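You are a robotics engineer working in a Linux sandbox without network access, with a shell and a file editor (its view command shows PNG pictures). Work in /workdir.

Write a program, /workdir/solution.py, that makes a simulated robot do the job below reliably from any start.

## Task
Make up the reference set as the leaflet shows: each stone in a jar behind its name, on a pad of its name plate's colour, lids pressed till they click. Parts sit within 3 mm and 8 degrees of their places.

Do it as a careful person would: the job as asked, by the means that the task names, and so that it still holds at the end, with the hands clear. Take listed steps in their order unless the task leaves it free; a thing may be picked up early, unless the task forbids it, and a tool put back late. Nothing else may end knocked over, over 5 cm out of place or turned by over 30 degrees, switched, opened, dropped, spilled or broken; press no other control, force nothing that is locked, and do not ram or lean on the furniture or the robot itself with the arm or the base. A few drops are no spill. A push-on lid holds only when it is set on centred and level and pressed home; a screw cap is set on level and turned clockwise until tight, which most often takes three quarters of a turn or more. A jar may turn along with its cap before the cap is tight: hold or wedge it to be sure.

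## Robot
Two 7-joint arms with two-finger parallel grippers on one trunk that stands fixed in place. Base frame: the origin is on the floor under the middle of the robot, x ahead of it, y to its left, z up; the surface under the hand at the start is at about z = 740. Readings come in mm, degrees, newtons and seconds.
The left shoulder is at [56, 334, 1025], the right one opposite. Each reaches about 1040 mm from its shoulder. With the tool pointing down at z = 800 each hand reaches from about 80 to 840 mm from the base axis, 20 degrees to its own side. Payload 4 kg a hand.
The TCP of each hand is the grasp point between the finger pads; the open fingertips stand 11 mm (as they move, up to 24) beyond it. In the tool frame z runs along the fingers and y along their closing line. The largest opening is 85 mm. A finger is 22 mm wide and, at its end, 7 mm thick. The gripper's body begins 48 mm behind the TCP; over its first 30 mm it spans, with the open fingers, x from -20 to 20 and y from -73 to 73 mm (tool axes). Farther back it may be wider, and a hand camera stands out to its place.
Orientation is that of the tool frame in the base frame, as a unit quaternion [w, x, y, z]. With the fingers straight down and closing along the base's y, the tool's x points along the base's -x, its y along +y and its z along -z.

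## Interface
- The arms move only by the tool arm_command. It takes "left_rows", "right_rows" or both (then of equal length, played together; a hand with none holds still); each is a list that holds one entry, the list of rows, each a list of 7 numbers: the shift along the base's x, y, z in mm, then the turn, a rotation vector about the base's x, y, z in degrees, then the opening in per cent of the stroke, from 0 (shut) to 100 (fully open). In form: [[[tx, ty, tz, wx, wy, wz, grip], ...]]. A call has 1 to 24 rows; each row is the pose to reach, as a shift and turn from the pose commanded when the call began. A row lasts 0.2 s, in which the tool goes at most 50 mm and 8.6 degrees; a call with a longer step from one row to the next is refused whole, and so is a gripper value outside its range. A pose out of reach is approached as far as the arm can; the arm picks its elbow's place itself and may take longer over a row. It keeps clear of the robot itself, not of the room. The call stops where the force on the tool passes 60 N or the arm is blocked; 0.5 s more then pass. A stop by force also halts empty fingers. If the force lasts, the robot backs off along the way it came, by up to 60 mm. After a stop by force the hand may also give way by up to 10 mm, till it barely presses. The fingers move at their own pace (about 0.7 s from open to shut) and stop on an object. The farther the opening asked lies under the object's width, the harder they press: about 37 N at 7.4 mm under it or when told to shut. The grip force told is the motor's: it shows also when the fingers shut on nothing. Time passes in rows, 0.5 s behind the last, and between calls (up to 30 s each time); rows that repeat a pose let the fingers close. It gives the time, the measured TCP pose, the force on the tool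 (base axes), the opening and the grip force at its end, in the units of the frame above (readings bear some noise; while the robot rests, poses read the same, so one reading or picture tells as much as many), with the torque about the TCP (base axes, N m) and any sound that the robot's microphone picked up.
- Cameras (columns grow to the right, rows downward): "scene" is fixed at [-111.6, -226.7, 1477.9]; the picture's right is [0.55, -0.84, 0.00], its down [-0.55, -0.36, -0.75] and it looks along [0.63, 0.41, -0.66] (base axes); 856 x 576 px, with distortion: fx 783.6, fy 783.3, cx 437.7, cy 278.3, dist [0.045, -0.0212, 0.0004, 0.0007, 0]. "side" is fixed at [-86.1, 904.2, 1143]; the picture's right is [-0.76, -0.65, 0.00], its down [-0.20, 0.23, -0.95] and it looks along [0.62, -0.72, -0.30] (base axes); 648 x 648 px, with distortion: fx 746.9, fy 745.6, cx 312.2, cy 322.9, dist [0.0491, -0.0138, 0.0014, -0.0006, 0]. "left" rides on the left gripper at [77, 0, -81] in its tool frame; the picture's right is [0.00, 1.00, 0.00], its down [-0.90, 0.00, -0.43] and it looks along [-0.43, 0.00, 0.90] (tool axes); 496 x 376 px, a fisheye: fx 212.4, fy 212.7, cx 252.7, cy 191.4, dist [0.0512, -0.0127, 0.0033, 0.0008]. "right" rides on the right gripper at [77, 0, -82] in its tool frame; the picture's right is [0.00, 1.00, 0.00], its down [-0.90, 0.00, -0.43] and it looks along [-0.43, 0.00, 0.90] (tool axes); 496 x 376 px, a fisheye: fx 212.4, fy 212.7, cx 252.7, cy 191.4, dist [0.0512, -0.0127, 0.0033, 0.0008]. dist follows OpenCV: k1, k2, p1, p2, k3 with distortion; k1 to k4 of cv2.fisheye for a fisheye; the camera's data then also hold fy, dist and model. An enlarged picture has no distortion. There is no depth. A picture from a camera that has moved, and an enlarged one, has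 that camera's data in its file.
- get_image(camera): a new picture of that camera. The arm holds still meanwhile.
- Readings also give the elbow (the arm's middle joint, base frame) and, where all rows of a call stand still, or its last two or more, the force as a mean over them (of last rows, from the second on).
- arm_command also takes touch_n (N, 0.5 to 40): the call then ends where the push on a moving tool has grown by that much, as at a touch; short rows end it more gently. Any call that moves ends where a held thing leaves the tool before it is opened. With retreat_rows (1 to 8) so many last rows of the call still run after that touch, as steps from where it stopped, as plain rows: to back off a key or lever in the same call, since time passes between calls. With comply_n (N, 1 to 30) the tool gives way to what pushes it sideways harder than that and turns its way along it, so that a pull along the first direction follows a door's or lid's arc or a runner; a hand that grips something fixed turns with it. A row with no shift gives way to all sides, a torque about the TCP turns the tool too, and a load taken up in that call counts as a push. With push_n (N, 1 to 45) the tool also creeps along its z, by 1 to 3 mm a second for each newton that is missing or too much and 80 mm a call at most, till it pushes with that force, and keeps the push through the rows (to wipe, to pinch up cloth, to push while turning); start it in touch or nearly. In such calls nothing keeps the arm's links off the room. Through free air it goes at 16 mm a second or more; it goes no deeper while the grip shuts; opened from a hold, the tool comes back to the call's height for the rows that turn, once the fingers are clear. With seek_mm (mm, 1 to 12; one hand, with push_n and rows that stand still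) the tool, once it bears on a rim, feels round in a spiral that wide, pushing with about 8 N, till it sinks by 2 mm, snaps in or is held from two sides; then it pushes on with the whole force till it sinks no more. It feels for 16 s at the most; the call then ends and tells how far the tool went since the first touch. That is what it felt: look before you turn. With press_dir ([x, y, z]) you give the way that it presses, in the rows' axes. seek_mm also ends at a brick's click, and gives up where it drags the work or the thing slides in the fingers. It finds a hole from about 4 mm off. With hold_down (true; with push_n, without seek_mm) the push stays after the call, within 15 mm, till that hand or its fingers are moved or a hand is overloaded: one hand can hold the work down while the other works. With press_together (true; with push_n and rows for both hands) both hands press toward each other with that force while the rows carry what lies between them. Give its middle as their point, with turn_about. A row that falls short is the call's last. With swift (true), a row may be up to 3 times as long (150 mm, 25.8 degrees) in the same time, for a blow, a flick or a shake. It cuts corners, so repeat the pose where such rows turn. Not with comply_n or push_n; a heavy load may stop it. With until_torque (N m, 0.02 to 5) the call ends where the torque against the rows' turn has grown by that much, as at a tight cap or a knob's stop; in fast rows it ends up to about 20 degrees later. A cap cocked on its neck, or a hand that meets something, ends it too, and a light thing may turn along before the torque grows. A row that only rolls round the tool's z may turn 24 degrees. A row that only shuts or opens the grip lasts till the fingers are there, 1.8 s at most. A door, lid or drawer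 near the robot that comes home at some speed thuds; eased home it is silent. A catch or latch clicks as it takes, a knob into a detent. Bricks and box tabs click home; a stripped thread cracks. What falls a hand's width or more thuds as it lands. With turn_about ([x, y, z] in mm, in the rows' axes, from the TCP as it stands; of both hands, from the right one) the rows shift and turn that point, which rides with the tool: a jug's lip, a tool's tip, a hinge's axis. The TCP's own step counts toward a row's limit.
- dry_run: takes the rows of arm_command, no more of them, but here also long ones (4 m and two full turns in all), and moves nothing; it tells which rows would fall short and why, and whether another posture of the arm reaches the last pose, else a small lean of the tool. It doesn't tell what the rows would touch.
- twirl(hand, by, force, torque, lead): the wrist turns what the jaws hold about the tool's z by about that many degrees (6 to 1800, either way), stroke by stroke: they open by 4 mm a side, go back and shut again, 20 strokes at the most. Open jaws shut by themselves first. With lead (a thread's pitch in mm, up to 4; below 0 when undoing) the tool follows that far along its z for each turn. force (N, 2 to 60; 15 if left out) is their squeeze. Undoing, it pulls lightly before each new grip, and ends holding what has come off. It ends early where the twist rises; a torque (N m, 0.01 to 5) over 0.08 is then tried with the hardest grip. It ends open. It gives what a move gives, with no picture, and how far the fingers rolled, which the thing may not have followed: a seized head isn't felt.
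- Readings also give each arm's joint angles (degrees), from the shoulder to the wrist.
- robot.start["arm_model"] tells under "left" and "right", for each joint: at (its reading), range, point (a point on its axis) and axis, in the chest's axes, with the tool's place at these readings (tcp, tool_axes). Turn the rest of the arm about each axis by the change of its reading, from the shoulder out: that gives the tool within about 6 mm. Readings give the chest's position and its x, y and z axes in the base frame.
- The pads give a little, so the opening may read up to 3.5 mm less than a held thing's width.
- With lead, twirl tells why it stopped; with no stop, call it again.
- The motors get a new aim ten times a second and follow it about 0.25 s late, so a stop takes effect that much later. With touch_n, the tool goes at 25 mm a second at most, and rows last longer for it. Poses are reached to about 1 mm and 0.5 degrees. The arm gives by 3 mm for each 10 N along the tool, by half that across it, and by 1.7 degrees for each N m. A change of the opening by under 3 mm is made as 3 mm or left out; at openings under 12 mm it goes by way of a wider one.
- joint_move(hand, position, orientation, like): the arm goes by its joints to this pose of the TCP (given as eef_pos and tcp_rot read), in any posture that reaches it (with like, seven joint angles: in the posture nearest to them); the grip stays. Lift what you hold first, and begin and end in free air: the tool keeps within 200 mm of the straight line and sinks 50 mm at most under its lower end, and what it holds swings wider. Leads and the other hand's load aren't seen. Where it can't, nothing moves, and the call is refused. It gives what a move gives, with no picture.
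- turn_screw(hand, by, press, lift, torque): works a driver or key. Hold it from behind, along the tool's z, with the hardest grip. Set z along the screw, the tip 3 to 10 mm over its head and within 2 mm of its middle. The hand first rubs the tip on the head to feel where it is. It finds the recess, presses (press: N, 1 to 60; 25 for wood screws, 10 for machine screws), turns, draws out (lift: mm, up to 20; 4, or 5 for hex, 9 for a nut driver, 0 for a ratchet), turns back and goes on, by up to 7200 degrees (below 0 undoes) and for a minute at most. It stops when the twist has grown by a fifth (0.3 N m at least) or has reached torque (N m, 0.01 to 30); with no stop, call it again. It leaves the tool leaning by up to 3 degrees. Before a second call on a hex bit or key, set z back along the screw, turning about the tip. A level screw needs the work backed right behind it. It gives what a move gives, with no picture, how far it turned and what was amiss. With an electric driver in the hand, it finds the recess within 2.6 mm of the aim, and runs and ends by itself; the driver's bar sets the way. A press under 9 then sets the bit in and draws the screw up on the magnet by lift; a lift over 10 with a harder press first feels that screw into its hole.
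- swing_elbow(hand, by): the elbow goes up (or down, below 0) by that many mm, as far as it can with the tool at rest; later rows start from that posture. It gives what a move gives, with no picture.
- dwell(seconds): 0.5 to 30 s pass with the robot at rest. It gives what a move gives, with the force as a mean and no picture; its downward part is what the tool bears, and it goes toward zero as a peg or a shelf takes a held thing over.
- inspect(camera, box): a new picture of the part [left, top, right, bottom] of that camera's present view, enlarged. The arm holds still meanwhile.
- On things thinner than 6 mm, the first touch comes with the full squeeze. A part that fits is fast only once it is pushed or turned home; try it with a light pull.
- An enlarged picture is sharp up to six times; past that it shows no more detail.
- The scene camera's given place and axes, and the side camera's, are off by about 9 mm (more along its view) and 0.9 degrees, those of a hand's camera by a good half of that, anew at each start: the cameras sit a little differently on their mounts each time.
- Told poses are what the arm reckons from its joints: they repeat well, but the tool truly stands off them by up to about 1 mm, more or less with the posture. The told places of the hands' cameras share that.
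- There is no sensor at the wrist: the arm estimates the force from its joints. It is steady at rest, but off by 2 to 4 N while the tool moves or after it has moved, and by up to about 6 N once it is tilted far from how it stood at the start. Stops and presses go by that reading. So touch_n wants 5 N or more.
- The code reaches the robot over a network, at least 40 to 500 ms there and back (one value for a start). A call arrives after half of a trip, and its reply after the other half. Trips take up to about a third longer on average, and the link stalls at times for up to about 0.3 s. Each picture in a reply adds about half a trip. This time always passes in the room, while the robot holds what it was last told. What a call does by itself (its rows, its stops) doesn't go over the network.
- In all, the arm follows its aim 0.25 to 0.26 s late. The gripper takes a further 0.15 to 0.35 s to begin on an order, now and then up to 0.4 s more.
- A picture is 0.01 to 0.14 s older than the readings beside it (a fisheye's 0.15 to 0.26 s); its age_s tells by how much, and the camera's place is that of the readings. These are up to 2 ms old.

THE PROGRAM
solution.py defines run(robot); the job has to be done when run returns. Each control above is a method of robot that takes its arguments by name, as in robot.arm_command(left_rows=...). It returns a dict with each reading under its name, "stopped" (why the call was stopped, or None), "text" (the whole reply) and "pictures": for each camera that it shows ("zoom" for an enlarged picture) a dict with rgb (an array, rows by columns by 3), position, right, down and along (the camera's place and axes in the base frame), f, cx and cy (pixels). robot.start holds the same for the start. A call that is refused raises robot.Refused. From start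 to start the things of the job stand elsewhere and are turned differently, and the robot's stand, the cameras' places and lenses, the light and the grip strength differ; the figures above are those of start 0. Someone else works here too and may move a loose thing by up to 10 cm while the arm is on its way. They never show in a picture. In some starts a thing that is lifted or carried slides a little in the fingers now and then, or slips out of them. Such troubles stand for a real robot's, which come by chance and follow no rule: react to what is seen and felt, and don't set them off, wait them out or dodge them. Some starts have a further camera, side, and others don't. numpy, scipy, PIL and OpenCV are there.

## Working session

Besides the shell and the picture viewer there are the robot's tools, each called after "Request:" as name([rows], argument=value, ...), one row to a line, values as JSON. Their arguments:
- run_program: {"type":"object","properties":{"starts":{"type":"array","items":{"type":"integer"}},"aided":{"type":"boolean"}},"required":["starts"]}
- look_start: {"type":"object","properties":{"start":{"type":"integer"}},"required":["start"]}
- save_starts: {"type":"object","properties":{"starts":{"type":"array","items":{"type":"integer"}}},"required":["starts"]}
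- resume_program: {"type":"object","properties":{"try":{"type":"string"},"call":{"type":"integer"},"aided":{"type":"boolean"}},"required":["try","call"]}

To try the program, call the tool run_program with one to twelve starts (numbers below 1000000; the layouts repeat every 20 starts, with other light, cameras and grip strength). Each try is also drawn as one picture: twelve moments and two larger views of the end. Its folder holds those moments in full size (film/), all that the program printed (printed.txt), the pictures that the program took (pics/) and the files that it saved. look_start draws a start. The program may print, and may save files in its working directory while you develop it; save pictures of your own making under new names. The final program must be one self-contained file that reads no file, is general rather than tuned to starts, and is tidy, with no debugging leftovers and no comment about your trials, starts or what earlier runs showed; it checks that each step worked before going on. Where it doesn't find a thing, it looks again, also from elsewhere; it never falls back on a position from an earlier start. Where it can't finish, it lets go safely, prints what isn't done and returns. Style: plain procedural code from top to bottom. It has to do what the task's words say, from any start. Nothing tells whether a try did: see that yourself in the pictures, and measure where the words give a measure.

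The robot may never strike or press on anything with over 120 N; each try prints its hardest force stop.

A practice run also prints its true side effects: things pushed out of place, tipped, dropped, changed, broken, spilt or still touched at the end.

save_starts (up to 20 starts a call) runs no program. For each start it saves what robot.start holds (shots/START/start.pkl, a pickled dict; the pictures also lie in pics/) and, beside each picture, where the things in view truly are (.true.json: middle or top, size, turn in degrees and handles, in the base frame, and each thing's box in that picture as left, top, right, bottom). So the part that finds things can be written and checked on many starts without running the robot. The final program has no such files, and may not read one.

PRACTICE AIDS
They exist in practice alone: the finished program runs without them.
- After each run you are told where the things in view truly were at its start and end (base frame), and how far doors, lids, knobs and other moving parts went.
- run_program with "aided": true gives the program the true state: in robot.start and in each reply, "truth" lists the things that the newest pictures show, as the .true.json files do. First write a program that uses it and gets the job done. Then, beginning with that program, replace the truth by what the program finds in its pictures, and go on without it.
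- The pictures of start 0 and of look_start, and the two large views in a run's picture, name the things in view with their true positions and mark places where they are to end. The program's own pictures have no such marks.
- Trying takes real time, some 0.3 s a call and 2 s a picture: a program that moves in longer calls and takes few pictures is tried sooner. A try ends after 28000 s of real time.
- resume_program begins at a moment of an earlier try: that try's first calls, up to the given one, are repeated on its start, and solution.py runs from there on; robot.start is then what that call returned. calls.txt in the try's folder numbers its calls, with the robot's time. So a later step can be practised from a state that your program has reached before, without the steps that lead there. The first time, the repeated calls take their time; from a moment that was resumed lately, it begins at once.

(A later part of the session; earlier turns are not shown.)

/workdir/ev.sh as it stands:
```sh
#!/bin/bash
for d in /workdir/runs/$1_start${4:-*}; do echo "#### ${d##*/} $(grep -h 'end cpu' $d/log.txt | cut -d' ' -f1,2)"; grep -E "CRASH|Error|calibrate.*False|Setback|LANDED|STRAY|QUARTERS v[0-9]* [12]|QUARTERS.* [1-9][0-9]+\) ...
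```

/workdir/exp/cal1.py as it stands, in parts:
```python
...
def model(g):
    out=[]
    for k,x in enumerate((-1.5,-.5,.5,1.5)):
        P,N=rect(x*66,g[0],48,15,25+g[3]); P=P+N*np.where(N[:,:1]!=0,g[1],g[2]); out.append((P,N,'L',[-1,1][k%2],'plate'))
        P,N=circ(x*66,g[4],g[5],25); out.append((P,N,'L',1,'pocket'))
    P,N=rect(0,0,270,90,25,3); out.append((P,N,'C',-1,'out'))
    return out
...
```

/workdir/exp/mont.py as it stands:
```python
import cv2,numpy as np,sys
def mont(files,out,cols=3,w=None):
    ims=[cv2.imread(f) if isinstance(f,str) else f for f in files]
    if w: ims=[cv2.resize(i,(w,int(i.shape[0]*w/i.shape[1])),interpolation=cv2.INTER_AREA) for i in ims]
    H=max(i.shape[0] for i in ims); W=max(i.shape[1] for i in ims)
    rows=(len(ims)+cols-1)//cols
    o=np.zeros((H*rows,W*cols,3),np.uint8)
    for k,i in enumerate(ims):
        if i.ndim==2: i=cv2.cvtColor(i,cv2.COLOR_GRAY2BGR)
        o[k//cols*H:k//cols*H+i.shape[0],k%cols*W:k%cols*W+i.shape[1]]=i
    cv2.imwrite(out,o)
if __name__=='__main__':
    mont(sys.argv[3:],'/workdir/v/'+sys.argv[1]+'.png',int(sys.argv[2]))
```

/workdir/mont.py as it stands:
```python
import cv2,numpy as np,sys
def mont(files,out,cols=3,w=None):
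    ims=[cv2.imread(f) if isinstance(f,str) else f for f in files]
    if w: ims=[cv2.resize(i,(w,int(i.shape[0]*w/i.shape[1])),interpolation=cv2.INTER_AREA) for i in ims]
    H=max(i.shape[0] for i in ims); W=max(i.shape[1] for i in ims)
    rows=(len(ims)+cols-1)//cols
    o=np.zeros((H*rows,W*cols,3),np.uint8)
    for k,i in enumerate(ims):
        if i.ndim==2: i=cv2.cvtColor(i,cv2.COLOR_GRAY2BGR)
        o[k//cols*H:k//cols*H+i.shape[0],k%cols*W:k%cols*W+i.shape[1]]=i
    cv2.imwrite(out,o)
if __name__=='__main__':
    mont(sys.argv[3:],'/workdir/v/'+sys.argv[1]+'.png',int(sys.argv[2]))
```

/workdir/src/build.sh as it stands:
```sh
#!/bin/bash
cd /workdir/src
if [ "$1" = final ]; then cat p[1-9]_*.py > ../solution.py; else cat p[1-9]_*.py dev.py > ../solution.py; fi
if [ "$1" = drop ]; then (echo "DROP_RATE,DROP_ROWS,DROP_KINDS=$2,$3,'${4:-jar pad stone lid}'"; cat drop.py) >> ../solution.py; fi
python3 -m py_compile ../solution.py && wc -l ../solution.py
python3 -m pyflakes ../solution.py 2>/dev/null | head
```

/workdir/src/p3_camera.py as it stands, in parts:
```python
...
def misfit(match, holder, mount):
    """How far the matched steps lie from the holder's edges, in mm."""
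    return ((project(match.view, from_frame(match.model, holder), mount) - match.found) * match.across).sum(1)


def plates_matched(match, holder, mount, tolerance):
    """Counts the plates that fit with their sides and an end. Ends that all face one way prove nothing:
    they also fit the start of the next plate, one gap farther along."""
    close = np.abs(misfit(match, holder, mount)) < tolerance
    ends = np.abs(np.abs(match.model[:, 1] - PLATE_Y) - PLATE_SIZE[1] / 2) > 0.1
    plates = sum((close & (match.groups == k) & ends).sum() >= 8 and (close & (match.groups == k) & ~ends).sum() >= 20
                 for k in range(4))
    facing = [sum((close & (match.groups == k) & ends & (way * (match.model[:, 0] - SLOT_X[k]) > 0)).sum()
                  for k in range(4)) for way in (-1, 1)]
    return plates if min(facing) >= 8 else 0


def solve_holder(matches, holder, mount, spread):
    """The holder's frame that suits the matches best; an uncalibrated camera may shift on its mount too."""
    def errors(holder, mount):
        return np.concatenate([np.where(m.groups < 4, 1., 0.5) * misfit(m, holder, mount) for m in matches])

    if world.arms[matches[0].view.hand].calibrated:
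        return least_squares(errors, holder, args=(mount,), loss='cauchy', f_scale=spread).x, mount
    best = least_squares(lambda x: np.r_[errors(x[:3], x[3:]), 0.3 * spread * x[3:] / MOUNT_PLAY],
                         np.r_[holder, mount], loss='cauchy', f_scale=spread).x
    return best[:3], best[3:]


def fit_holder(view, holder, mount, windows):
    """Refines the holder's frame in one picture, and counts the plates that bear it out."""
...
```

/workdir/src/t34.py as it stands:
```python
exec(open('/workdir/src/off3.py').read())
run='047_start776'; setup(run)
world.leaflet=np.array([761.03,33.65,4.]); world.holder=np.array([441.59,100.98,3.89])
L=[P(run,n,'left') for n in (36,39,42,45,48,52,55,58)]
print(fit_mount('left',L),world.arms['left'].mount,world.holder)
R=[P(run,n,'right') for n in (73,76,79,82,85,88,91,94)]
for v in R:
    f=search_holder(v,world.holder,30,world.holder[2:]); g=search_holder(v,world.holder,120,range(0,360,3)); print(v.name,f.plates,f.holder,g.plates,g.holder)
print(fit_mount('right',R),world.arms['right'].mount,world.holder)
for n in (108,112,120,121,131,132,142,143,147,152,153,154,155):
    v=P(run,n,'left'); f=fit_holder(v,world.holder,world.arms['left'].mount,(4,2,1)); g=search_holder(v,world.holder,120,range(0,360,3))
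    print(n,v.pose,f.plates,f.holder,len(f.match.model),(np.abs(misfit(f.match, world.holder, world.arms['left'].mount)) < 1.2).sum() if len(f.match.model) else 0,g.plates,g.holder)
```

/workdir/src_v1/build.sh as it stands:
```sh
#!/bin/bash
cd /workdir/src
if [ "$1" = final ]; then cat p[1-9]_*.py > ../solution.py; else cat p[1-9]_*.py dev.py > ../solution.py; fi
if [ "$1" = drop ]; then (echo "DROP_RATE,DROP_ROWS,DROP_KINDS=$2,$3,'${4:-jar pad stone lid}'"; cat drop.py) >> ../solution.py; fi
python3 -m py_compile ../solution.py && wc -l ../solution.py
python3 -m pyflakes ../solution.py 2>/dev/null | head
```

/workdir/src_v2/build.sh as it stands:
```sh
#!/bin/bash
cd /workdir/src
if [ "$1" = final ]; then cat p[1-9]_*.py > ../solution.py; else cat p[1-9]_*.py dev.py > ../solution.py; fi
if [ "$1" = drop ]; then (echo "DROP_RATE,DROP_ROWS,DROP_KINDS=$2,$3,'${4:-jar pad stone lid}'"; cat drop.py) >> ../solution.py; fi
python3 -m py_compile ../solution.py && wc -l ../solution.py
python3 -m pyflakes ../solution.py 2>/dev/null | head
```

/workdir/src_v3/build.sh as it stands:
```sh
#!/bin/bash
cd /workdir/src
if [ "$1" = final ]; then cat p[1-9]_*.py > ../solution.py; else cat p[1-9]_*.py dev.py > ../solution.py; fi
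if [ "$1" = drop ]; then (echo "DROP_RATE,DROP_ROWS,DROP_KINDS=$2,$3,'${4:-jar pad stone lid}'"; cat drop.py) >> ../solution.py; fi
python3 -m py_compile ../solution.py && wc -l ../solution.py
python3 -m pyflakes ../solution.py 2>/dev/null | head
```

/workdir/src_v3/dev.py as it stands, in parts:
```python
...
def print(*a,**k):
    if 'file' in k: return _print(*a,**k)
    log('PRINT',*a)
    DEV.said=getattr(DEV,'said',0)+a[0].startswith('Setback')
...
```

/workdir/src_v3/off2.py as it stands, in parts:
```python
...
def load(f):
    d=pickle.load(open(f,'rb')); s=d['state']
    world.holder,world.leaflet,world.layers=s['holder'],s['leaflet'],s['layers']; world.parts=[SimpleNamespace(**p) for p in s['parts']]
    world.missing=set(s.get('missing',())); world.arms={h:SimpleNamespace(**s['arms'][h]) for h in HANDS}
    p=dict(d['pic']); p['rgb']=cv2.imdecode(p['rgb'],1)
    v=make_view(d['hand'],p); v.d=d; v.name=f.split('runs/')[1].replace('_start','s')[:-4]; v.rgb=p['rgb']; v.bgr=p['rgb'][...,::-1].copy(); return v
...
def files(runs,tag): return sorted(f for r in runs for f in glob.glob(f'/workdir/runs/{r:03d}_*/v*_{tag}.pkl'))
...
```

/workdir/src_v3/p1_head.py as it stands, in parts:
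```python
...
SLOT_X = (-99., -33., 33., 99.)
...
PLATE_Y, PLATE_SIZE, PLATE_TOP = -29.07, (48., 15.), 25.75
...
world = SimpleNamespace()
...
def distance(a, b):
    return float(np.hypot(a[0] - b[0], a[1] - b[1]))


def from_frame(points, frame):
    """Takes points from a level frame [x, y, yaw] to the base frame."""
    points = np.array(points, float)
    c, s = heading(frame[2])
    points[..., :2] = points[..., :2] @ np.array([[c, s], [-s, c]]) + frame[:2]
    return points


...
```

```bash
cd /workdir; for r in 028_start54 032_start73; do echo "## $r"; grep -n -m1 -B12 -A14 "lapis stone', \[[-0-9., ]*727.0\]" runs/$r/log.txt | sed 's/array//g; s/np.float64//g; s/  */ /g' | cut -c1-150; done; grep -h -o "('\(jade\|amber\|agate\) stone', \[[-0-9., ]*\], 1[5-8][0-9])" runs/*/log.txt | sort -u | head -8
```

```text
## 028_start54
18-163.0 #102 shut h27.4 gap 19.6/19.2 F[0.2, 0.6, 0.8] [43.6, 57.9, 20.8, 86.8, 24.3, 54.5, 52.4]
19-170.1 #105 lower short -0.2 h23.2 gap 19.6/19.6 F[-1.3, 1.2, 0.7]
20-179.1 #111 TILTED [('lapis stone', [572.0, -337.0, 745.0], 180)]
21-179.1 #111 look_round v29 [ 556. -248.] aga[365,-94] amb[530,21] bla[584,131] bla[588,244] jad[478,1] jar[387,376] jar[474,296] jar[493,449] jar[66
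22-198.8 #119 lower short -0.3 h25.8 gap 30.4/0.0 F[1.0, 1.7, -1.1]
23-201.6 #121 shut h25.9 gap 19.6/19.2 F[1.1, 1.9, -0.6] [-16.5, 50.4, -26.0, 91.3, 28.2, 45.3, 98.5]
24-201.6 #121 TURN lapis right 2 180 19.6
25-201.6 #121 spot right [ 556. -248.]
26-208.9 #125 lower short 0.4 h25.8 gap 19.6/18.7 F[-0.1, 0.8, 1.6]
27-214.3 #128 lower short 0.1 h27.6 gap 26.4/0.1 F[0.8, 0.8, -1.4]
28-217.0 #130 shut h27.8 gap 19.2/19.3 F[0.0, 0.8, -0.8] [33.2, 56.7, 2.8, 86.1, 40.0, 60.9, 41.2]
29-224.2 #133 lower short -0.4 h23.0 gap 19.2/19.7 F[-1.5, 1.4, 0.3]
30:233.4 #139 TILTED [('lapis stone', [553.0, -275.0, 727.0], 176)]
31-233.4 #139 look_round v32 [ 556. -248.] aga[365,-94] amb[530,21] bla[584,131] bla[588,244] jad[478,1] jar[387,376] jar[474,296] jar[493,449] jar[66
32-253.3 #148 lower short -0.2 h25.9 gap 31.6/0.0 F[0.5, 0.8, 0.0]
33-260.6 #153 recover ('right', ([ 553.2 , -275.2 , 766. , -149.73, -0.06, 0.22]), None)
34-265.0 #157 look_round v35 [ 553.2 -275.2] aga[365,-94] amb[530,21] bla[584,131] bla[588,244] jad[478,1] jar[387,376] jar[474,296] jar[493,449] jar[
35-265.0 #157 RESULT lapis right [0, 'q2', 180, 'q2', 176, 'the fingers did not get a steady hold of the lapis']
36-270.8 #160 joint move right [-24.4, 20.1, -6.5, 85.0, 2.3, 75.1, 163.8] None
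37-278.6 #163 TILTED [('lapis stone', [553.0, -275.0, 727.0], 175)]
38-278.6 #163 look_round v36 [477.85 0.64] aga[365,-94] amb[529,19] bla[584,131] bla[588,244] jad[475,1] jar[387,376] jar[474,296] jar[493,449] jar[66
39-283.1 #166 TILTED [('lapis stone', [553.0, -275.0, 727.0], 178)]
40-287.2 #168 TILTED [('lapis stone', [555.0, -274.0, 727.0], 178)]
41-295.0 #171 lower short -0.0 h26.2 gap 33.6/0.1 F[0.1, -0.3, -1.5]
42-298.1 #173 shut h26.5 gap 20.8/18.3 F[0.2, -0.2, -1.5] [53.0, 50.0, 25.4, 89.3, -26.9, 46.9, -47.0]
43-298.1 #173 TURN jade left 2 0 20.8
44-298.1 #173 spot left [492. 520.]
## 032_start73
318-1174.2 #709 truth [('gem jar', [448.0, 180.0, 767.0], 0), ('jar pad', [436.0, 246.0, 771.0], 0), ('jade ston', [436.0, 246.0, 784.0], 0), ('gem ja
319-1174.2 #709 seated v233 [ -0.14 0.16 -80.56] score 0.04 (([0.19, 0.39, 0.15]), 100.0, 0)
320-1174.2 #709 == lapis 2
321-1174.2 #709 pick left lapis [572.51 27.21] 0
322-1183.2 #715 measure v235 [ 0.96 -0.55 59.6 ] score 0.06 (([ 1.24, 0.31, -0.7 ]), -25.0, 0)
323-1187.8 #717 lower short -0.3 h25.8 gap 30.8/0.1 F[-0.3, -1.6, 0.4]
324-1191.0 #719 grip h26.0 gap 19.9/17.6 F[-0.2, -1.5, 0.4] [-0.45 0. ]
325-1196.4 #721 DROP lapis row 11 of 14 at [32.92 9.66]
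326-1196.4 #721 GO FAILED left [457.45 115.48 828.3 -10.72 0. 0. ] [457.1 115.5 828.3 -10.78 0.01 0.11] [-1.7, 45.2, -48.3, 101.7, 41.8, 52.8, 125.8] 
327-1196.4 #721 PRINT Setback: the left hand was stopped: injected drop
328-1196.4 #721 recover ('left', ([457.1 , 115.5 , 828.3 , -10.78, 0.01, 0.11]), 'lapis')
329-1204.6 #727 truth [('gem jar', [448.0, 180.0, 767.0], 0), ('jar pad', [436.0, 246.0, 771.0], 0), ('jade ston', [436.0, 246.0, 784.0], 0), ('gem ja
330:1204.6 #727 TILTED [('lapis stone', [547.0, 40.0, 727.0], 176)]
331-1204.6 #727 look_round v236 [457.1 115.5] aga[475,-119] lid[497,-236] lid[570,-196] lid[678,-156] lid[607,-80]
332-1204.6 #727 LANDED lapis v236 [([122.0, 86.0], -13.0, 176)]
333-1204.6 #727 == lapis 2
334-1207.1 #729 holder v237 True 3 [ 0.25 -0.02 0.02]
335-1207.1 #730 truth [('gem jar', [448.0, 180.0, 767.0], 0), ('jar pad', [436.0, 246.0, 771.0], 0), ('jade ston', [436.0, 246.0, 784.0], 0), ('gem ja
336-1207.1 #730 seated v238 None score inf None
337-1211.6 #732 holder v239 True 4 [-0.24 0.25 -0.04]
338-1211.6 #733 truth [('gem jar', [448.0, 180.0, 767.0], 0), ('jar pad', [436.0, 246.0, 771.0], 0), ('jade ston', [436.0, 246.0, 784.0], 0), ('gem ja
339-1211.6 #733 seated v240 None score inf None
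340-1220.7 #740 STRAY v243 lapis None
341-1220.7 #740 survey 6
342-1226.7 #743 joint move left [-34.1, 20.7, -4.9, 84.0, 1.8, 75.2, 164.1] None
343-1250.3 #758 TILTED [('lapis stone', [547.0, 40.0, 727.0], 175)]
344-1259.3 #763 TILTED [('lapis stone', [545.0, 39.0, 727.0], 178)]
('agate stone', [343.0, 400.0, 746.0], 156)
('agate stone', [343.0, 401.0, 746.0], 156)
('agate stone', [345.0, 405.0, 746.0], 156)
('agate stone', [348.0, 405.0, 746.0], 156)
('agate stone', [349.0, 385.0, 746.0], 156)
('agate stone', [349.0, 390.0, 754.0], 167)
('agate stone', [377.0, -203.0, 746.0], 156)
('agate stone', [378.0, 124.0, 784.0], 156)
```

```bash
cd /workdir/src; python3 - <<'EOF'
s=open('p3_camera.py').read()
a=s.index('def plates_matched'); b=s.index('def solve_holder')
s=s[:a]+'''def plates_matched(match, holder, mount, tolerance):
    """Counts the plates that have an end in place, together with the sides that lead up to it. Ends that all
    face one way prove nothing: they also fit the lettering, or the start of the next plate."""
    close = np.abs(misfit(match, holder, mount)) < tolerance
    on_end = np.abs(np.abs(match.model[:, 1] - PLATE_Y) - PLATE_SIZE[1] / 2) > 0.1
    ends = np.zeros((4, 2), bool)
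    for k, side in product(range(4), (0, 1)):
        near = close & (match.groups == k) & ((2 * side - 1) * (match.model[:, 0] - SLOT_X[k]) > 9)
        ends[k, side] = (near & on_end).sum() >= 8 and (near & ~on_end).sum() >= 8
    return ends.any(1).sum() if ends.any(0).all() else 0


'''+s[b:]
open('p3_camera.py','w').write(s)
EOF
python3 t34.py | cut -c1-120 | head -10
cat > t38.py <<'EOF'
exec(open('/workdir/src/off2.py').read())
import collections
from multiprocessing import Pool
SH=(0,-66,-48,-30,-18,-9,9,18,30,48,66,84)
def job(a):
    i,f=a
    v=load(f); m=world.arms[v.hand].mount; H=world.holder; out=[]
    for s in (SH if i%5==0 else (0,)):
        h=np.r_[from_frame([s,0],H),H[2]]
        fit=fit_holder(v,h,m,(4,2,1))
        out.append((s,int(fit.plates),distance(fit.holder,H)<3,f))
    return out
F=files(range(26,49),'holder_in_place'); print(len(F))
with Pool(8) as p: R=sum(p.map(job,list(enumerate(F)),10),[])
print(sorted(collections.Counter((s,p) for s,p,ok,f in R if s==0).items()))
print('false',sorted(collections.Counter((s,p) for s,p,ok,f in R if s and p and not ok).items()), len(R))
print([f[14:] for s,p,ok,f in R if s==0 and p==0][:10])
EOF
time python3 t38.py
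```

```text
True [ 1.32  1.3  -4.05 -0.69 -0.1   0.45] [441.67 101.59   4.35]
73 0 [-17.84  95.8    4.39] 4 [389.77 140.75   4.13]
76 0 [426.35  87.83  -0.19] 4 [390.21 140.34   4.14]
79 2 [405.04 147.75   5.42] 4 [395.18 135.64   4.16]
82 0 [-451.68   53.85    4.41] 4 [395.14 135.43   4.15]
85 0 [408.85 131.07   4.14] 4 [391.1  129.67   4.14]
88 0 [408.52 131.13   4.  ] 4 [391.55 129.45   4.17]
91 0 [452.18 123.27   4.16] 3 [384.46 132.68   4.21]
94 0 [412.07 142.55   3.71] 4 [384.61 132.56   4.17]
False [0. 0. 0. 0. 0. 0.] [441.67 101.59   4.35]
2209
[((0, 1), 46), ((0, 2), 700), ((0, 3), 999), ((0, 4), 464)]
false [] 7071
[]
real	2m23.743s
user	4m37.706s
sys	0m1.296s
```

```bash
cd /workdir/src; ./build.sh final; cd ..; awk 'length>120' solution.py | wc -l; cp solution.py final_v4.py; rm -rf src_v4; cp -r src src_v4; diff final_v3.py final_v4.py | head -90
```

```text
1573 ../solution.py
0
530a531,532
>     """Counts the plates that have an end in place, together with the sides that lead up to it. Ends that all
>     face one way prove nothing: they also fit the lettering, or the start of the next plate."""
532,534c534,539
<     ends = np.abs(np.abs(match.model[:, 1] - PLATE_Y) - PLATE_SIZE[1] / 2) > 0.1
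<     return sum((close & (match.groups == k) & ends).sum() >= 8 and (close & (match.groups == k) & ~ends).sum() >= 20
<                for k in range(4))
---
>     on_end = np.abs(np.abs(match.model[:, 1] - PLATE_Y) - PLATE_SIZE[1] / 2) > 0.1
>     ends = np.zeros((4, 2), bool)
>     for k, side in product(range(4), (0, 1)):
>         near = close & (match.groups == k) & ((2 * side - 1) * (match.model[:, 0] - SLOT_X[k]) > 9)
>         ends[k, side] = (near & on_end).sum() >= 8 and (near & ~on_end).sum() >= 8
>     return ends.any(1).sum() if ends.any(0).all() else 0
930,931d934
<     if fit.plates == 0:
<         return (np.abs(misfit(fit.match, world.holder, world.arms[hand].mount)) < 1.2).sum() > 70
971,986c974,993
<     """Touches the holder's top to learn the table's height as this arm reckons it."""
<     arm = world.arms[hand]
<     spot = min((from_frame([x, 34], world.holder) for x in (-66, 0, 66)),
<                key=lambda spot: distance(spot, SHOULDER[hand]))
<     if not reaches(hand, spot):
<         return
<     top = HOLDER_SIZE[2] + tip_reach(0)
<     arm.grip = 0.
<     travel(hand, pose_at(hand, spot, top + 20, best_yaw(hand, spot, top, 0, world.holder[2], 180, 0)))
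<     short = lower(hand, at_height(hand, top - 12))
<     rise = height_of(hand) - top
<     arm.grip = 100.
<     go(hand, at_height(hand, 90))
<     if short > 1.5 and abs(rise) > 2:
<         arm.table += rise
<         arm.mount[:3] += arm.eye_axes @ [0, 0, -rise]
---
>     """Touches the holder's top to learn the table's height as this arm reckons it.
>     A touch counts only if the holder is seen in the same place afterwards."""
>     arm, top = world.arms[hand], HOLDER_SIZE[2] + tip_reach(0)
>     for _ in range(3):
>         holder = world.holder
>         spot = min((from_frame([x, 34], holder) for x in (-66, 0, 66)), key=lambda spot: distance(spot, SHOULDER[hand]))
>         if not reaches(hand, spot):
>             return
>         arm.grip = 0.
>         travel(hand, pose_at(hand, spot, top + 20, best_yaw(hand, spot, top, 0, holder[2], 180, 0)))
>         short = lower(hand, at_height(hand, top - 12))
>         rise = height_of(hand) - top
>         arm.grip = 100.
>         go(hand, at_height(hand, 90))
>         follow_holder(hand)
>         if short > 1.5 and distance(holder, world.holder) < 3:
>             if abs(rise) > 2:
>                 arm.table += rise
>                 arm.mount[:3] += arm.eye_axes @ [0, 0, -rise]
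>             return
```

Request:
run_program(starts=[816,827,845,861,882,903,924,948,970,999])

```text
start 816: the program ran to its end; ended at 722 s after 503 calls; force stops 0; side effects: none; picture: runs/054_start816/film.png
truly, at the start (base frame, mm): jar holder middle [442.0, 102.0, 752.0], turned 4.0 degrees; gem jar middle [480.0, 222.0, 751.0], turned -76.0 degrees; jar pad middle [619.0, 172.0, 751.0], turned -70.0 degrees; jade stone middle [494.0, -57.0, 746.0], turned -88.0 degrees; gem jar middle [493.0, 392.0, 751.0], turned -44.0 degrees; jar pad middle [695.0, 152.0, 751.0], turned -116.0 degrees; amber stone middle [539.0, -113.0, 746.0], turned -83.0 degrees; gem jar middle [629.0, 284.0, 751.0], turned -110.0 degrees; jar pad middle [677.0, 21.0, 751.0], turned -109.0 degrees; lapis stone middle [636.0, -141.0, 745.0], turned -15.0 degrees; gem jar middle [683.0, 392.0, 751.0], turned -116.0 degrees; jar pad middle [682.0, 93.0, 751.0], turned -109.0 degrees; agate stone middle [634.0, -181.0, 746.0], turned -25.0 degrees; jar lid middle [403.0, -201.0, 752.0], turned 40.0 degrees; jar lid middle [526.0, -236.0, 752.0], turned -64.0 degrees; jar lid middle [682.0, -244.0, 752.0], turned 132.0 degrees
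truly, at the end (base frame, mm): jar holder middle [442.0, 102.0, 752.0], turned 4.0 degrees; gem jar middle [541.0, 120.0, 767.0], turned -71.0 degrees; jar pad middle [343.0, 103.0, 771.0], turned 25.0 degrees; jade stone middle [343.0, 104.0, 784.0], turned 4.0 degrees; gem jar middle [343.0, 104.0, 767.0], turned 50.0 degrees; jar pad middle [541.0, 120.0, 771.0], turned -101.0 degrees; amber stone middle [408.0, 110.0, 784.0], turned 4.0 degrees; gem jar middle [409.0, 110.0, 767.0], turned -96.0 degrees; jar pad middle [475.0, 115.0, 771.0], turned 178.0 degrees; lapis stone middle [474.0, 115.0, 783.0], turned 90.0 degrees; gem jar middle [475.0, 115.0, 767.0], turned 148.0 degrees; jar pad middle [409.0, 110.0, 771.0], turned -96.0 degrees; agate stone middle [541.0, 120.0, 784.0], turned 4.0 degrees; jar lid middle [541.0, 120.0, 784.0], turned 64.0 degrees; jar lid middle [343.0, 104.0, 784.0], turned 120.0 degrees; jar lid middle [409.0, 110.0, 784.0], turned 126.0 degrees
JADE: done
AMBER: done
LAPIS: done
AGATE: done

start 827: the program ran to its end; ended at 782 s after 514 calls; force stops 0; side effects: none; picture: runs/054_start827/film.png
truly, at the start (base frame, mm): jar holder middle [373.0, 182.0, 752.0], turned -171.0 degrees; gem jar middle [393.0, 342.0, 751.0], turned -108.0 degrees; jar pad middle [581.0, 135.0, 751.0], turned -120.0 degrees; jade stone middle [616.0, -37.0, 746.0], turned -107.0 degrees; gem jar middle [472.0, 383.0, 751.0], turned -77.0 degrees; jar pad middle [553.0, 245.0, 751.0], turned -86.0 degrees; amber stone middle [443.0, 76.0, 746.0], turned -46.0 degrees; gem jar middle [581.0, 330.0, 751.0], turned -87.0 degrees; jar pad middle [632.0, 78.0, 751.0], turned -76.0 degrees; lapis stone middle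 [470.0, 2.0, 745.0], turned -9.0 degrees; gem jar middle [561.0, 394.0, 751.0], turned -82.0 degrees; jar pad middle [610.0, 197.0, 751.0], turned -47.0 degrees; agate stone middle [349.0, -15.0, 746.0], turned 12.0 degrees; jar lid middle [482.0, -195.0, 752.0], turned -87.0 degrees; jar lid middle [570.0, -244.0, 752.0], turned -109.0 degrees; jar lid middle [656.0, -150.0, 752.0], turned -60.0 degrees
truly, at the end (base frame, mm): jar holder middle [373.0, 182.0, 752.0], turned -171.0 degrees; gem jar middle [473.0, 187.0, 767.0], turned -149.0 degrees; jar pad middle [473.0, 187.0, 771.0], turned -125.0 degrees; jade stone middle [473.0, 188.0, 784.0], turned -172.0 degrees; gem jar middle [408.0, 178.0, 767.0], turned -108.0 degrees; jar pad middle [407.0, 178.0, 771.0], turned -102.0 degrees; amber stone middle [408.0, 178.0, 784.0], turned -171.0 degrees; gem jar middle [343.0, 167.0, 767.0], turned 71.0 degrees; jar pad middle [343.0, 168.0, 771.0], turned 128.0 degrees; lapis stone middle [342.0, 167.0, 783.0], turned 154.0 degrees; gem jar middle [277.0, 157.0, 767.0], turned 97.0 degrees; jar pad middle [278.0, 157.0, 771.0], turned 133.0 degrees; agate stone middle [277.0, 158.0, 784.0], turned -171.0 degrees; jar lid middle [277.0, 157.0, 784.0], turned -88.0 degrees; jar lid middle [408.0, 178.0, 784.0], turned -110.0 degrees; jar lid middle [473.0, 187.0, 784.0], turned -41.0 degrees
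JADE: done
AMBER: done
LAPIS: done
AGATE: done

start 845: the program ran to its end; ended at 693 s after 500 calls; force stops 0; side effects: none; picture: runs/054_start845/film.png
truly, at the start (base frame, mm): jar holder middle [483.0, 92.0, 752.0], turned 167.0 degrees; gem jar middle [554.0, 257.0, 751.0], turned 22.0 degrees; jar pad middle [617.0, 245.0, 751.0], turned -90.0 degrees; jade stone middle [624.0, -145.0, 746.0], turned -89.0 degrees; gem jar middle [476.0, 350.0, 751.0], turned -90.0 degrees; jar pad middle [679.0, 187.0, 751.0], turned -99.0 degrees; amber stone middle [580.0, -46.0, 746.0], turned -57.0 degrees; gem jar middle [558.0, 343.0, 751.0], turned 177.0 degrees; jar pad middle [671.0, 29.0, 751.0], turned -100.0 degrees; lapis stone middle [582.0, -94.0, 745.0], turned -28.0 degrees; gem jar middle [678.0, 401.0, 751.0], turned -87.0 degrees; jar pad middle [669.0, 85.0, 751.0], turned 154.0 degrees; agate stone middle [535.0, -20.0, 746.0], turned -27.0 degrees; jar lid middle [474.0, -114.0, 752.0], turned -91.0 degrees; jar lid middle [556.0, -244.0, 752.0], turned -81.0 degrees; jar lid middle [699.0, -133.0, 752.0], turned -111.0 degrees
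truly, at the end (base frame, mm): jar holder middle [483.0, 92.0, 752.0], turned 167.0 degrees; gem jar middle [577.0, 59.0, 767.0], turned -17.0 degrees; jar pad middle [576.0, 59.0, 771.0], turned 52.0 degrees; jade stone middle [576.0, 59.0, 784.0], turned -14.0 degrees; gem jar middle [449.0, 90.0, 767.0], turned 98.0 degrees; jar pad middle [385.0, 105.0, 771.0], turned -103.0 degrees; amber stone middle [513.0, 73.0, 784.0], turned -13.0 degrees; gem jar middle [513.0, 73.0, 767.0], turned 144.0 degrees; jar pad middle [448.0, 90.0, 771.0], turned 38.0 degrees; lapis stone middle [447.0, 89.0, 783.0], turned -160.0 degrees; gem jar middle [385.0, 105.0, 767.0], turned -90.0 degrees; jar pad middle [512.0, 73.0, 771.0], turned 83.0 degrees; agate stone middle [385.0, 104.0, 784.0], turned -13.0 degrees; jar lid middle [449.0, 90.0, 784.0], turned 166.0 degrees; jar lid middle [513.0, 74.0, 784.0], turned -84.0 degrees; jar lid middle [577.0, 59.0, 784.0], turned 26.0 degrees
JADE: done
AMBER: done
LAPIS: done
AGATE: done

start 861: the program ran to its end; ended at 858 s after 548 calls; force stops 0; side effects: none; picture: runs/054_start861/film.png
truly, at the start (base frame, mm): jar holder middle [494.0, 128.0, 752.0], turned 159.0 degrees; gem jar middle [456.0, 316.0, 751.0], turned -118.0 degrees; jar pad middle [599.0, 284.0, 751.0], turned -92.0 degrees; jade stone middle [633.0, -81.0, 746.0], turned -156.0 degrees; gem jar middle [549.0, 378.0, 751.0], turned -112.0 degrees; jar pad middle [681.0, 273.0, 751.0], turned 16.0 degrees; amber stone middle [424.0, -10.0, 746.0], turned -76.0 degrees; gem jar middle [624.0, 385.0, 751.0], turned -117.0 degrees; jar pad middle [698.0, 84.0, 751.0], turned -105.0 degrees; lapis stone middle [623.0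, -38.0, 745.0], turned 151.0 degrees; gem jar middle [573.0, 501.0, 751.0], turned -97.0 degrees; jar pad middle [700.0, 139.0, 751.0], turned 15.0 degrees; agate stone middle [485.0, -40.0, 746.0], turned 38.0 degrees; jar lid middle [477.0, -155.0, 752.0], turned -113.0 degrees; jar lid middle [605.0, -163.0, 752.0], turned -75.0 degrees; jar lid middle [717.0, -100.0, 752.0], turned -110.0 degrees
truly, at the end (base frame, mm): jar holder middle [494.0, 128.0, 752.0], turned 159.0 degrees; gem jar middle [583.0, 83.0, 767.0], turned 81.0 degrees; jar pad middle [460.0, 131.0, 771.0], turned 1.0 degrees; jade stone middle [583.0, 84.0, 784.0], turned 159.0 degrees; gem jar middle [520.0, 107.0, 767.0], turned -2.0 degrees; jar pad middle [398.0, 153.0, 771.0], turned 17.0 degrees; amber stone middle [520.0, 107.0, 784.0], turned -22.0 degrees; gem jar middle [460.0, 131.0, 767.0], turned 51.0 degrees; jar pad middle [582.0, 84.0, 771.0], turned -96.0 degrees; lapis stone middle [459.0, 131.0, 783.0], turned -165.0 degrees; gem jar middle [398.0, 154.0, 767.0], turned -99.0 degrees; jar pad middle [520.0, 107.0, 771.0], turned 115.0 degrees; agate stone middle [397.0, 154.0, 784.0], turned -21.0 degrees; jar lid middle [398.0, 154.0, 784.0], turned -114.0 degrees; jar lid middle [520.0, 107.0, 784.0], turned -99.0 degrees; jar lid middle [460.0, 131.0, 784.0], turned -176.0 degrees
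Setback: the jar is not where it was seen
Setback: the left hand was stopped: stopped in row 5 (left hand): the held thing left the tool; the commanded pose is now the measured one
JADE: done
AMBER: done
LAPIS: done
AGATE: done

start 882: the program ran to its end; ended at 665 s after 500 calls; force stops 0; side effects: none; picture: runs/054_start882/film.png
truly, at the start (base frame, mm): jar holder middle [529.0, 70.0, 752.0], turned -85.0 degrees; gem jar middle [491.0, 278.0, 751.0], turned -69.0 degrees; jar pad middle [623.0, 115.0, 751.0], turned 49.0 degrees; jade stone middle [536.0, -213.0, 746.0], turned -120.0 degrees; gem jar middle [393.0, 288.0, 751.0], turned -92.0 degrees; jar pad middle [644.0, 171.0, 751.0], turned -102.0 degrees; amber stone middle [533.0, -158.0, 746.0], turned -82.0 degrees; gem jar middle [579.0, 277.0, 751.0], turned 147.0 degrees; jar pad middle [642.0, -52.0, 751.0], turned -99.0 degrees; lapis stone middle [430.0, -35.0, 745.0], turned -14.0 degrees; gem jar middle [544.0, 371.0, 751.0], turned -126.0 degrees; jar pad middle [621.0, 57.0, 751.0], turned -92.0 degrees; agate stone middle [561.0, -121.0, 746.0], turned 6.0 degrees; jar lid middle [420.0, -118.0, 752.0], turned -113.0 degrees; jar lid middle [575.0, -289.0, 752.0], turned -109.0 degrees; jar lid middle [622.0, -198.0, 752.0], turned -79.0 degrees
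truly, at the end (base frame, mm): jar holder middle [529.0, 70.0, 752.0], turned -85.0 degrees; gem jar middle [531.0, 169.0, 767.0], turned -64.0 degrees; jar pad middle [531.0, 169.0, 771.0], turned 45.0 degrees; jade stone middle [531.0, 169.0, 784.0], turned -85.0 degrees; gem jar middle [548.0, -28.0, 767.0], turned -98.0 degrees; jar pad middle [537.0, 104.0, 771.0], turned -77.0 degrees; amber stone middle [538.0, 103.0, 784.0], turned -85.0 degrees; gem jar middle [537.0, 104.0, 767.0], turned 162.0 degrees; jar pad middle [542.0, 38.0, 771.0], turned 174.0 degrees; lapis stone middle [542.0, 37.0, 783.0], turned 40.0 degrees; gem jar middle [542.0, 38.0, 767.0], turned -131.0 degrees; jar pad middle [548.0, -28.0, 771.0], turned -108.0 degrees; agate stone middle [548.0, -27.0, 784.0], turned -86.0 degrees; jar lid middle [548.0, -28.0, 784.0], turned -108.0 degrees; jar lid middle [537.0, 104.0, 784.0], turned -104.0 degrees; jar lid middle [531.0, 169.0, 784.0], turned -35.0 degrees
Setback: the black pad is not where it was seen
JADE: done
AMBER: done
LAPIS: done
AGATE: done

start 903: the program ran to its end; ended at 836 s after 523 calls; force stops 0; side effects: none; picture: runs/054_start903/film.png
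truly, at the start (base frame, mm): jar holder middle [630.0, 209.0, 752.0], turned -90.0 degrees; gem jar middle [497.0, 328.0, 751.0], turned -64.0 degrees; jar pad middle [712.0, 291.0, 751.0], turned 101.0 degrees; jade stone middle [691.0, 24.0, 746.0], turned -119.0 degrees; gem jar middle [523.0, 496.0, 751.0], turned -111.0 degrees; jar pad middle [709.0, 405.0, 751.0], turned -77.0 degrees; amber stone middle [524.0, 179.0, 746.0], turned -75.0 degrees; gem jar middle [642.0, 434.0, 751.0], turned 152.0 degrees; jar pad middle [725.0, 149.0, 751.0], turned -91.0 degrees; lapis stone middle [648.0, -3.0, 745.0], turned -38.0 degrees; gem jar middle [727.0, 536.0, 751.0], turned -86.0 degrees; jar pad middle [720.0, 215.0, 751.0], turned -56.0 degrees; agate stone middle [528.0, 6.0, 746.0], turned -6.0 degrees; jar lid middle [472.0, 10.0, 752.0], turned -88.0 degrees; jar lid middle [606.0, -75.0, 752.0], turned 96.0 degrees; jar lid middle [715.0, -58.0, 752.0], turned -65.0 degrees
truly, at the end (base frame, mm): jar holder middle [630.0, 209.0, 752.0], turned -90.0 degrees; gem jar middle [640.0, 242.0, 767.0], turned -53.0 degrees; jar pad middle [641.0, 308.0, 771.0], turned -62.0 degrees; jade stone middle [641.0, 309.0, 784.0], turned -90.0 degrees; gem jar middle [640.0, 176.0, 767.0], turned -111.0 degrees; jar pad middle [640.0, 110.0, 771.0], turned -170.0 degrees; amber stone middle [640.0, 242.0, 784.0], turned -89.0 degrees; gem jar middle [641.0, 308.0, 767.0], turned 153.0 degrees; jar pad middle [639.0, 176.0, 771.0], turned 179.0 degrees; lapis stone middle [640.0, 176.0, 783.0], turned -132.0 degrees; gem jar middle [640.0, 110.0, 767.0], turned 34.0 degrees; jar pad middle [639.0, 241.0, 771.0], turned -59.0 degrees; agate stone middle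 [641.0, 110.0, 784.0], turned 90.0 degrees; jar lid middle [641.0, 308.0, 784.0], turned -128.0 degrees; jar lid middle [640.0, 242.0, 784.0], turned 86.0 degrees; jar lid middle [640.0, 110.0, 784.0], turned -85.0 degrees
JADE: done
AMBER: done
LAPIS: done
AGATE: done

start 924: the program ran to its end; ended at 831 s after 500 calls; force stops 0; side effects: none; picture: runs/054_start924/film.png
truly, at the start (base frame, mm): jar holder middle [460.0, 192.0, 752.0], turned 13.0 degrees; gem jar middle [510.0, 338.0, 751.0], turned -82.0 degrees; jar pad middle [645.0, 162.0, 751.0], turned -175.0 degrees; jade stone middle [638.0, -80.0, 746.0], turned -113.0 degrees; gem jar middle [465.0, 441.0, 751.0], turned -72.0 degrees; jar pad middle [650.0, 268.0, 751.0], turned -33.0 degrees; amber stone middle [508.0, 52.0, 746.0], turned -66.0 degrees; gem jar middle [662.0, 342.0, 751.0], turned -74.0 degrees; jar pad middle [675.0, 21.0, 751.0], turned 25.0 degrees; lapis stone middle [465.0, -51.0, 745.0], turned -56.0 degrees; gem jar middle [655.0, 445.0, 751.0], turned -114.0 degrees; jar pad middle [675.0, 89.0, 751.0], turned -101.0 degrees; agate stone middle [594.0, -35.0, 746.0], turned 18.0 degrees; jar lid middle [494.0, -173.0, 752.0], turned -81.0 degrees; jar lid middle [617.0, -204.0, 752.0], turned -73.0 degrees; jar lid middle [695.0, -159.0, 752.0], turned -102.0 degrees
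truly, at the end (base frame, mm): jar holder middle [460.0, 192.0, 752.0], turned 13.0 degrees; gem jar middle [362.0, 180.0, 767.0], turned 20.0 degrees; jar pad middle [362.0, 180.0, 771.0], turned -70.0 degrees; jade stone middle [362.0, 180.0, 784.0], turned 13.0 degrees; gem jar middle [426.0, 194.0, 767.0], turned -59.0 degrees; jar pad middle [425.0, 193.0, 771.0], turned -27.0 degrees; amber stone middle [424.0, 194.0, 784.0], turned 13.0 degrees; gem jar middle [490.0, 209.0, 767.0], turned -171.0 degrees; jar pad middle [490.0, 209.0, 771.0], turned -53.0 degrees; lapis stone middle [491.0, 209.0, 783.0], turned 174.0 degrees; gem jar middle [555.0, 223.0, 767.0], turned -112.0 degrees; jar pad middle [555.0, 223.0, 771.0], turned -118.0 degrees; agate stone middle [556.0, 223.0, 784.0], turned 13.0 degrees; jar lid middle [555.0, 223.0, 784.0], turned -69.0 degrees; jar lid middle [362.0, 180.0, 784.0], turned 120.0 degrees; jar lid middle [426.0, 194.0, 784.0], turned -109.0 degrees
JADE: done
AMBER: done
LAPIS: done
AGATE: done

start 948: the program ran to its end; ended at 714 s after 495 calls; force stops 0; side effects: none; picture: runs/054_start948/film.png
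truly, at the start (base frame, mm): jar holder middle [468.0, 127.0, 752.0], turned 56.0 degrees; gem jar middle [407.0, 313.0, 751.0], turned -84.0 degrees; jar pad middle [617.0, 158.0, 751.0], turned -94.0 degrees; jade stone middle [434.0, -74.0, 746.0], turned -110.0 degrees; gem jar middle [495.0, 339.0, 751.0], turned -56.0 degrees; jar pad middle [621.0, 241.0, 751.0], turned -98.0 degrees; amber stone middle [508.0, -96.0, 746.0], turned -87.0 degrees; gem jar middle [588.0, 316.0, 751.0], turned -102.0 degrees; jar pad middle [624.0, 47.0, 751.0], turned -82.0 degrees; lapis stone middle [556.0, -73.0, 745.0], turned -56.0 degrees; gem jar middle [679.0, 423.0, 751.0], turned -106.0 degrees; jar pad middle [627.0, 103.0, 751.0], turned -88.0 degrees; agate stone middle [378.0, -106.0, 746.0], turned 6.0 degrees; jar lid middle [448.0, -258.0, 752.0], turned -151.0 degrees; jar lid middle [595.0, -207.0, 752.0], turned -72.0 degrees; jar lid middle [627.0, -117.0, 752.0], turned -87.0 degrees
truly, at the end (base frame, mm): jar holder middle [468.0, 127.0, 752.0], turned 56.0 degrees; gem jar middle [405.0, 50.0, 767.0], turned 63.0 degrees; jar pad middle [405.0, 50.0, 771.0], turned -5.0 degrees; jade stone middle [405.0, 50.0, 784.0], turned -124.0 degrees; gem jar middle [442.0, 105.0, 767.0], turned -50.0 degrees; jar pad middle [442.0, 105.0, 771.0], turned -100.0 degrees; amber stone middle [442.0, 106.0, 784.0], turned -124.0 degrees; gem jar middle [478.0, 160.0, 767.0], turned 155.0 degrees; jar pad middle [478.0, 159.0, 771.0], turned 155.0 degrees; lapis stone middle [478.0, 160.0, 783.0], turned -8.0 degrees; gem jar middle [515.0, 215.0, 767.0], turned -110.0 degrees; jar pad middle [515.0, 215.0, 771.0], turned -91.0 degrees; agate stone middle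 [515.0, 216.0, 784.0], turned -124.0 degrees; jar lid middle [515.0, 215.0, 784.0], turned 5.0 degrees; jar lid middle [442.0, 105.0, 784.0], turned -76.0 degrees; jar lid middle [405.0, 50.0, 784.0], turned 130.0 degrees
JADE: done
AMBER: done
LAPIS: done
AGATE: done

start 970: the program ran to its end; ended at 902 s after 552 calls; force stops 0; side effects: none; picture: runs/054_start970/film.png
truly, at the start (base frame, mm): jar holder middle [437.0, 204.0, 752.0], turned 9.0 degrees; gem jar middle [437.0, 342.0, 751.0], turned -68.0 degrees; jar pad middle [634.0, 234.0, 751.0], turned -100.0 degrees; jade stone middle [436.0, -40.0, 746.0], turned -141.0 degrees; gem jar middle [491.0, 453.0, 751.0], turned -84.0 degrees; jar pad middle [555.0, 356.0, 751.0], turned -112.0 degrees; amber stone middle [455.0, 38.0, 746.0], turned -44.0 degrees; gem jar middle [636.0, 390.0, 751.0], turned -108.0 degrees; jar pad middle [602.0, 5.0, 751.0], turned 128.0 degrees; lapis stone middle [612.0, -48.0, 745.0], turned 74.0 degrees; gem jar middle [611.0, 480.0, 751.0], turned -67.0 degrees; jar pad middle [638.0, 144.0, 751.0], turned -72.0 degrees; agate stone middle [468.0, -89.0, 746.0], turned -8.0 degrees; jar lid middle [428.0, -183.0, 752.0], turned -89.0 degrees; jar lid middle [538.0, -189.0, 752.0], turned -91.0 degrees; jar lid middle [633.0, -117.0, 752.0], turned -108.0 degrees
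truly, at the end (base frame, mm): jar holder middle [437.0, 204.0, 752.0], turned 9.0 degrees; gem jar middle [338.0, 197.0, 767.0], turned 35.0 degrees; jar pad middle [337.0, 197.0, 771.0], turned -7.0 degrees; jade stone middle [337.0, 196.0, 784.0], turned 9.0 degrees; gem jar middle [403.0, 209.0, 767.0], turned -45.0 degrees; jar pad middle [403.0, 208.0, 771.0], turned -81.0 degrees; amber stone middle [403.0, 208.0, 784.0], turned 10.0 degrees; gem jar middle [468.0, 219.0, 767.0], turned 151.0 degrees; jar pad middle [468.0, 219.0, 771.0], turned 48.0 degrees; lapis stone middle [468.0, 219.0, 783.0], turned -76.0 degrees; gem jar middle [533.0, 230.0, 767.0], turned -69.0 degrees; jar pad middle [534.0, 229.0, 771.0], turned -72.0 degrees; agate stone middle [534.0, 231.0, 784.0], turned -171.0 degrees; jar lid middle [468.0, 219.0, 784.0], turned 141.0 degrees; jar lid middle [533.0, 230.0, 784.0], turned -112.0 degrees; jar lid middle [338.0, 197.0, 784.0], turned 81.0 degrees
Setback: the left hand was stopped: stopped in row 4 (left hand): the held thing left the tool; the commanded pose is now the measured one
JADE: done
AMBER: done
LAPIS: done
AGATE: done

start 999: the program ran to its end; ended at 680 s after 503 calls; force stops 0; side effects: none; picture: runs/054_start999/film.png
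truly, at the start (base frame, mm): jar holder middle [510.0, 141.0, 752.0], turned -88.0 degrees; gem jar middle [481.0, 334.0, 751.0], turned -100.0 degrees; jar pad middle [626.0, 172.0, 751.0], turned -107.0 degrees; jade stone middle [418.0, -58.0, 746.0], turned -113.0 degrees; gem jar middle [378.0, 382.0, 751.0], turned -53.0 degrees; jar pad middle [627.0, 257.0, 751.0], turned -106.0 degrees; amber stone middle [585.0, -88.0, 746.0], turned -95.0 degrees; gem jar middle [621.0, 329.0, 751.0], turned -84.0 degrees; jar pad middle [640.0, 54.0, 751.0], turned -9.0 degrees; lapis stone middle [549.0, -39.0, 745.0], turned -7.0 degrees; gem jar middle [556.0, 401.0, 751.0], turned -96.0 degrees; jar pad middle [628.0, 109.0, 751.0], turned -80.0 degrees; agate stone middle [496.0, -127.0, 746.0], turned -58.0 degrees; jar lid middle [381.0, -148.0, 752.0], turned -60.0 degrees; jar lid middle [471.0, -198.0, 752.0], turned -143.0 degrees; jar lid middle [649.0, -178.0, 752.0], turned -107.0 degrees
truly, at the end (base frame, mm): jar holder middle [510.0, 141.0, 752.0], turned -88.0 degrees; gem jar middle [518.0, 240.0, 767.0], turned -97.0 degrees; jar pad middle [517.0, 240.0, 771.0], turned -114.0 degrees; jade stone middle [517.0, 240.0, 784.0], turned -89.0 degrees; gem jar middle [524.0, 43.0, 767.0], turned -51.0 degrees; jar pad middle [523.0, 42.0, 771.0], turned -115.0 degrees; amber stone middle [519.0, 174.0, 784.0], turned -89.0 degrees; gem jar middle [519.0, 174.0, 767.0], turned -72.0 degrees; jar pad middle [520.0, 108.0, 771.0], turned -68.0 degrees; lapis stone middle [521.0, 108.0, 783.0], turned -108.0 degrees; gem jar middle [521.0, 108.0, 767.0], turned -95.0 degrees; jar pad middle [519.0, 174.0, 771.0], turned -100.0 degrees; agate stone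 middle [523.0, 43.0, 784.0], turned -89.0 degrees; jar lid middle [521.0, 108.0, 784.0], turned -59.0 degrees; jar lid middle [524.0, 43.0, 784.0], turned 167.0 degrees; jar lid middle [519.0, 174.0, 784.0], turned -126.0 degrees
Setback: the lid is not where it was seen
JADE: done
AMBER: done
LAPIS: done
AGATE: done
```

```bash
cd /workdir; cmp solution.py final_v4.py && echo same; python3 - <<'EOF'
import numpy as np,glob,json,cv2,sys
# holder; stones jade, amber, lapis, agate (x,y,yaw); jars; pads
D={816:((442,102,4),[(343,104,4),(408,110,4),(474,115,0),(541,120,4)],[(541,120),(343,104),(409,110),(475,115),(343,103),(541,120),(475,115),(409,110)]),
827:((373,182,-171),[(473,188,-172),(408,178,-171),(342,167,0),(277,158,-171)],[(473,187),(408,178),(343,167),(277,157),(473,187),(407,178),(343,168),(278,157)]),
845:((483,92,167),[(576,59,-14),(513,73,-13),(447,89,0),(385,104,-13)],[(577,59),(449,90),(513,73),(385,105),(576,59),(385,105),(448,90),(512,73)]),
861:((494,128,159),[(583,84,159),(520,107,-22),(459,131,0),(397,154,-21)],[(583,83),(520,107),(460,131),(398,154),(460,131),(398,153),(582,84),(520,107)]),
882:((529,70,-85),[(531,169,-85),(538,103,-85),(542,37,0),(548,-27,-86)],[(531,169),(548,-28),(537,104),(542,38)]),
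903:((630,209,-90),[(641,309,-90),(640,242,-89),(640,176,0),(641,110,90)],[(640,242),(640,176),(641,308),(640,110),(639,176),(639,241)]),
924:((460,192,13),[(362,180,13),(424,194,13),(491,209,0),(556,223,13)],[(362,180),(426,194),(490,209),(555,223),(425,193)]),
948:((468,127,56),[(405,50,-124),(442,106,-124),(478,160,0),(515,216,-124)],[(405,50),(442,105),(478,160),(515,215),(478,159)]),
970:((437,204,9),[(337,196,9),(403,208,10),(468,219,0),(534,231,-171)],[(338,197),(403,209),(468,219),(533,230),(337,197),(403,208),(534,229)]),
999:((510,141,-88),[(517,240,-89),(519,174,-89),(521,108,0),(523,43,-89)],[(518,240),(524,43),(519,174),(521,108),(517,240),(523,42),(520,108)])}
for s,(h,S,O) in D.items():
    c,n=np.cos(np.radians(h[2])),np.sin(np.radians(h[2])); P=np.array([[h[0]+x*c-10*n,h[1]+x*n+10*c] for x in (-99,-33,33,99)])
    print(s,'stones',[round(float(np.hypot(*(P[k]-S[k][:2]))),1) for k in range(4)],'yaw',[(S[k][2]-h[2]+90)%180-90 for k in (0,1,3)],'jars/pads max',round(max(np.linalg.norm(P-o,axis=1).min() for o in O),1))
sys.path.insert(0,'.')
from mont import mont
ims=[]
for s in D:
    F=sorted((int(f.split('/')[-1].split('_')[0]),f) for f in glob.glob(f'runs/054_start{s}/pics/*_zoom.png'))
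    for n,f in (F[-8],F[-2]):
        im=cv2.imread(f); k=380/max(im.shape[:2]); im=cv2.resize(im,None,fx=k,fy=k,interpolation=cv2.INTER_AREA); cv2.putText(im,str(s),(3,16),0,.6,(0,255,255),2); ims.append(im)
mont(ims,'v/a.png',4)
EOF
```

```text
same
816 stones [1.2, 0.5, 0.8, 1.5] yaw [0, 0, 0] jars/pads max 2.1
827 stones [0.8, 1.1, 0.0, 1.4] yaw [-1, 0, 0] jars/pads max 1.5
845 stones [1.6, 1.8, 1.7, 0.9] yaw [-1, 0, 0] jars/pads max 2.0
861 stones [0.8, 1.2, 0.8, 1.0] yaw [0, -1, 0] jars/pads max 1.2
882 stones [0.8, 2.1, 1.0, 0.9] yaw [0, 0, -1] jars/pads max 0.9
903 stones [1.4, 0.0, 0.0, 1.0] yaw [0, 1, 0] jars/pads max 1.4
924 stones [0.9, 1.6, 1.1, 2.1] yaw [0, 0, 0] jars/pads max 1.4
948 stones [0.8, 1.1, 0.2, 1.3] yaw [0, 0, 0] jars/pads max 1.0
970 stones [2.5, 0.7, 0.0, 1.8] yaw [0, 1, 0] jars/pads max 1.5
999 stones [0.5, 0.4, 0.4, 0.7] yaw [-1, -1, -1] jars/pads max 1.5
```

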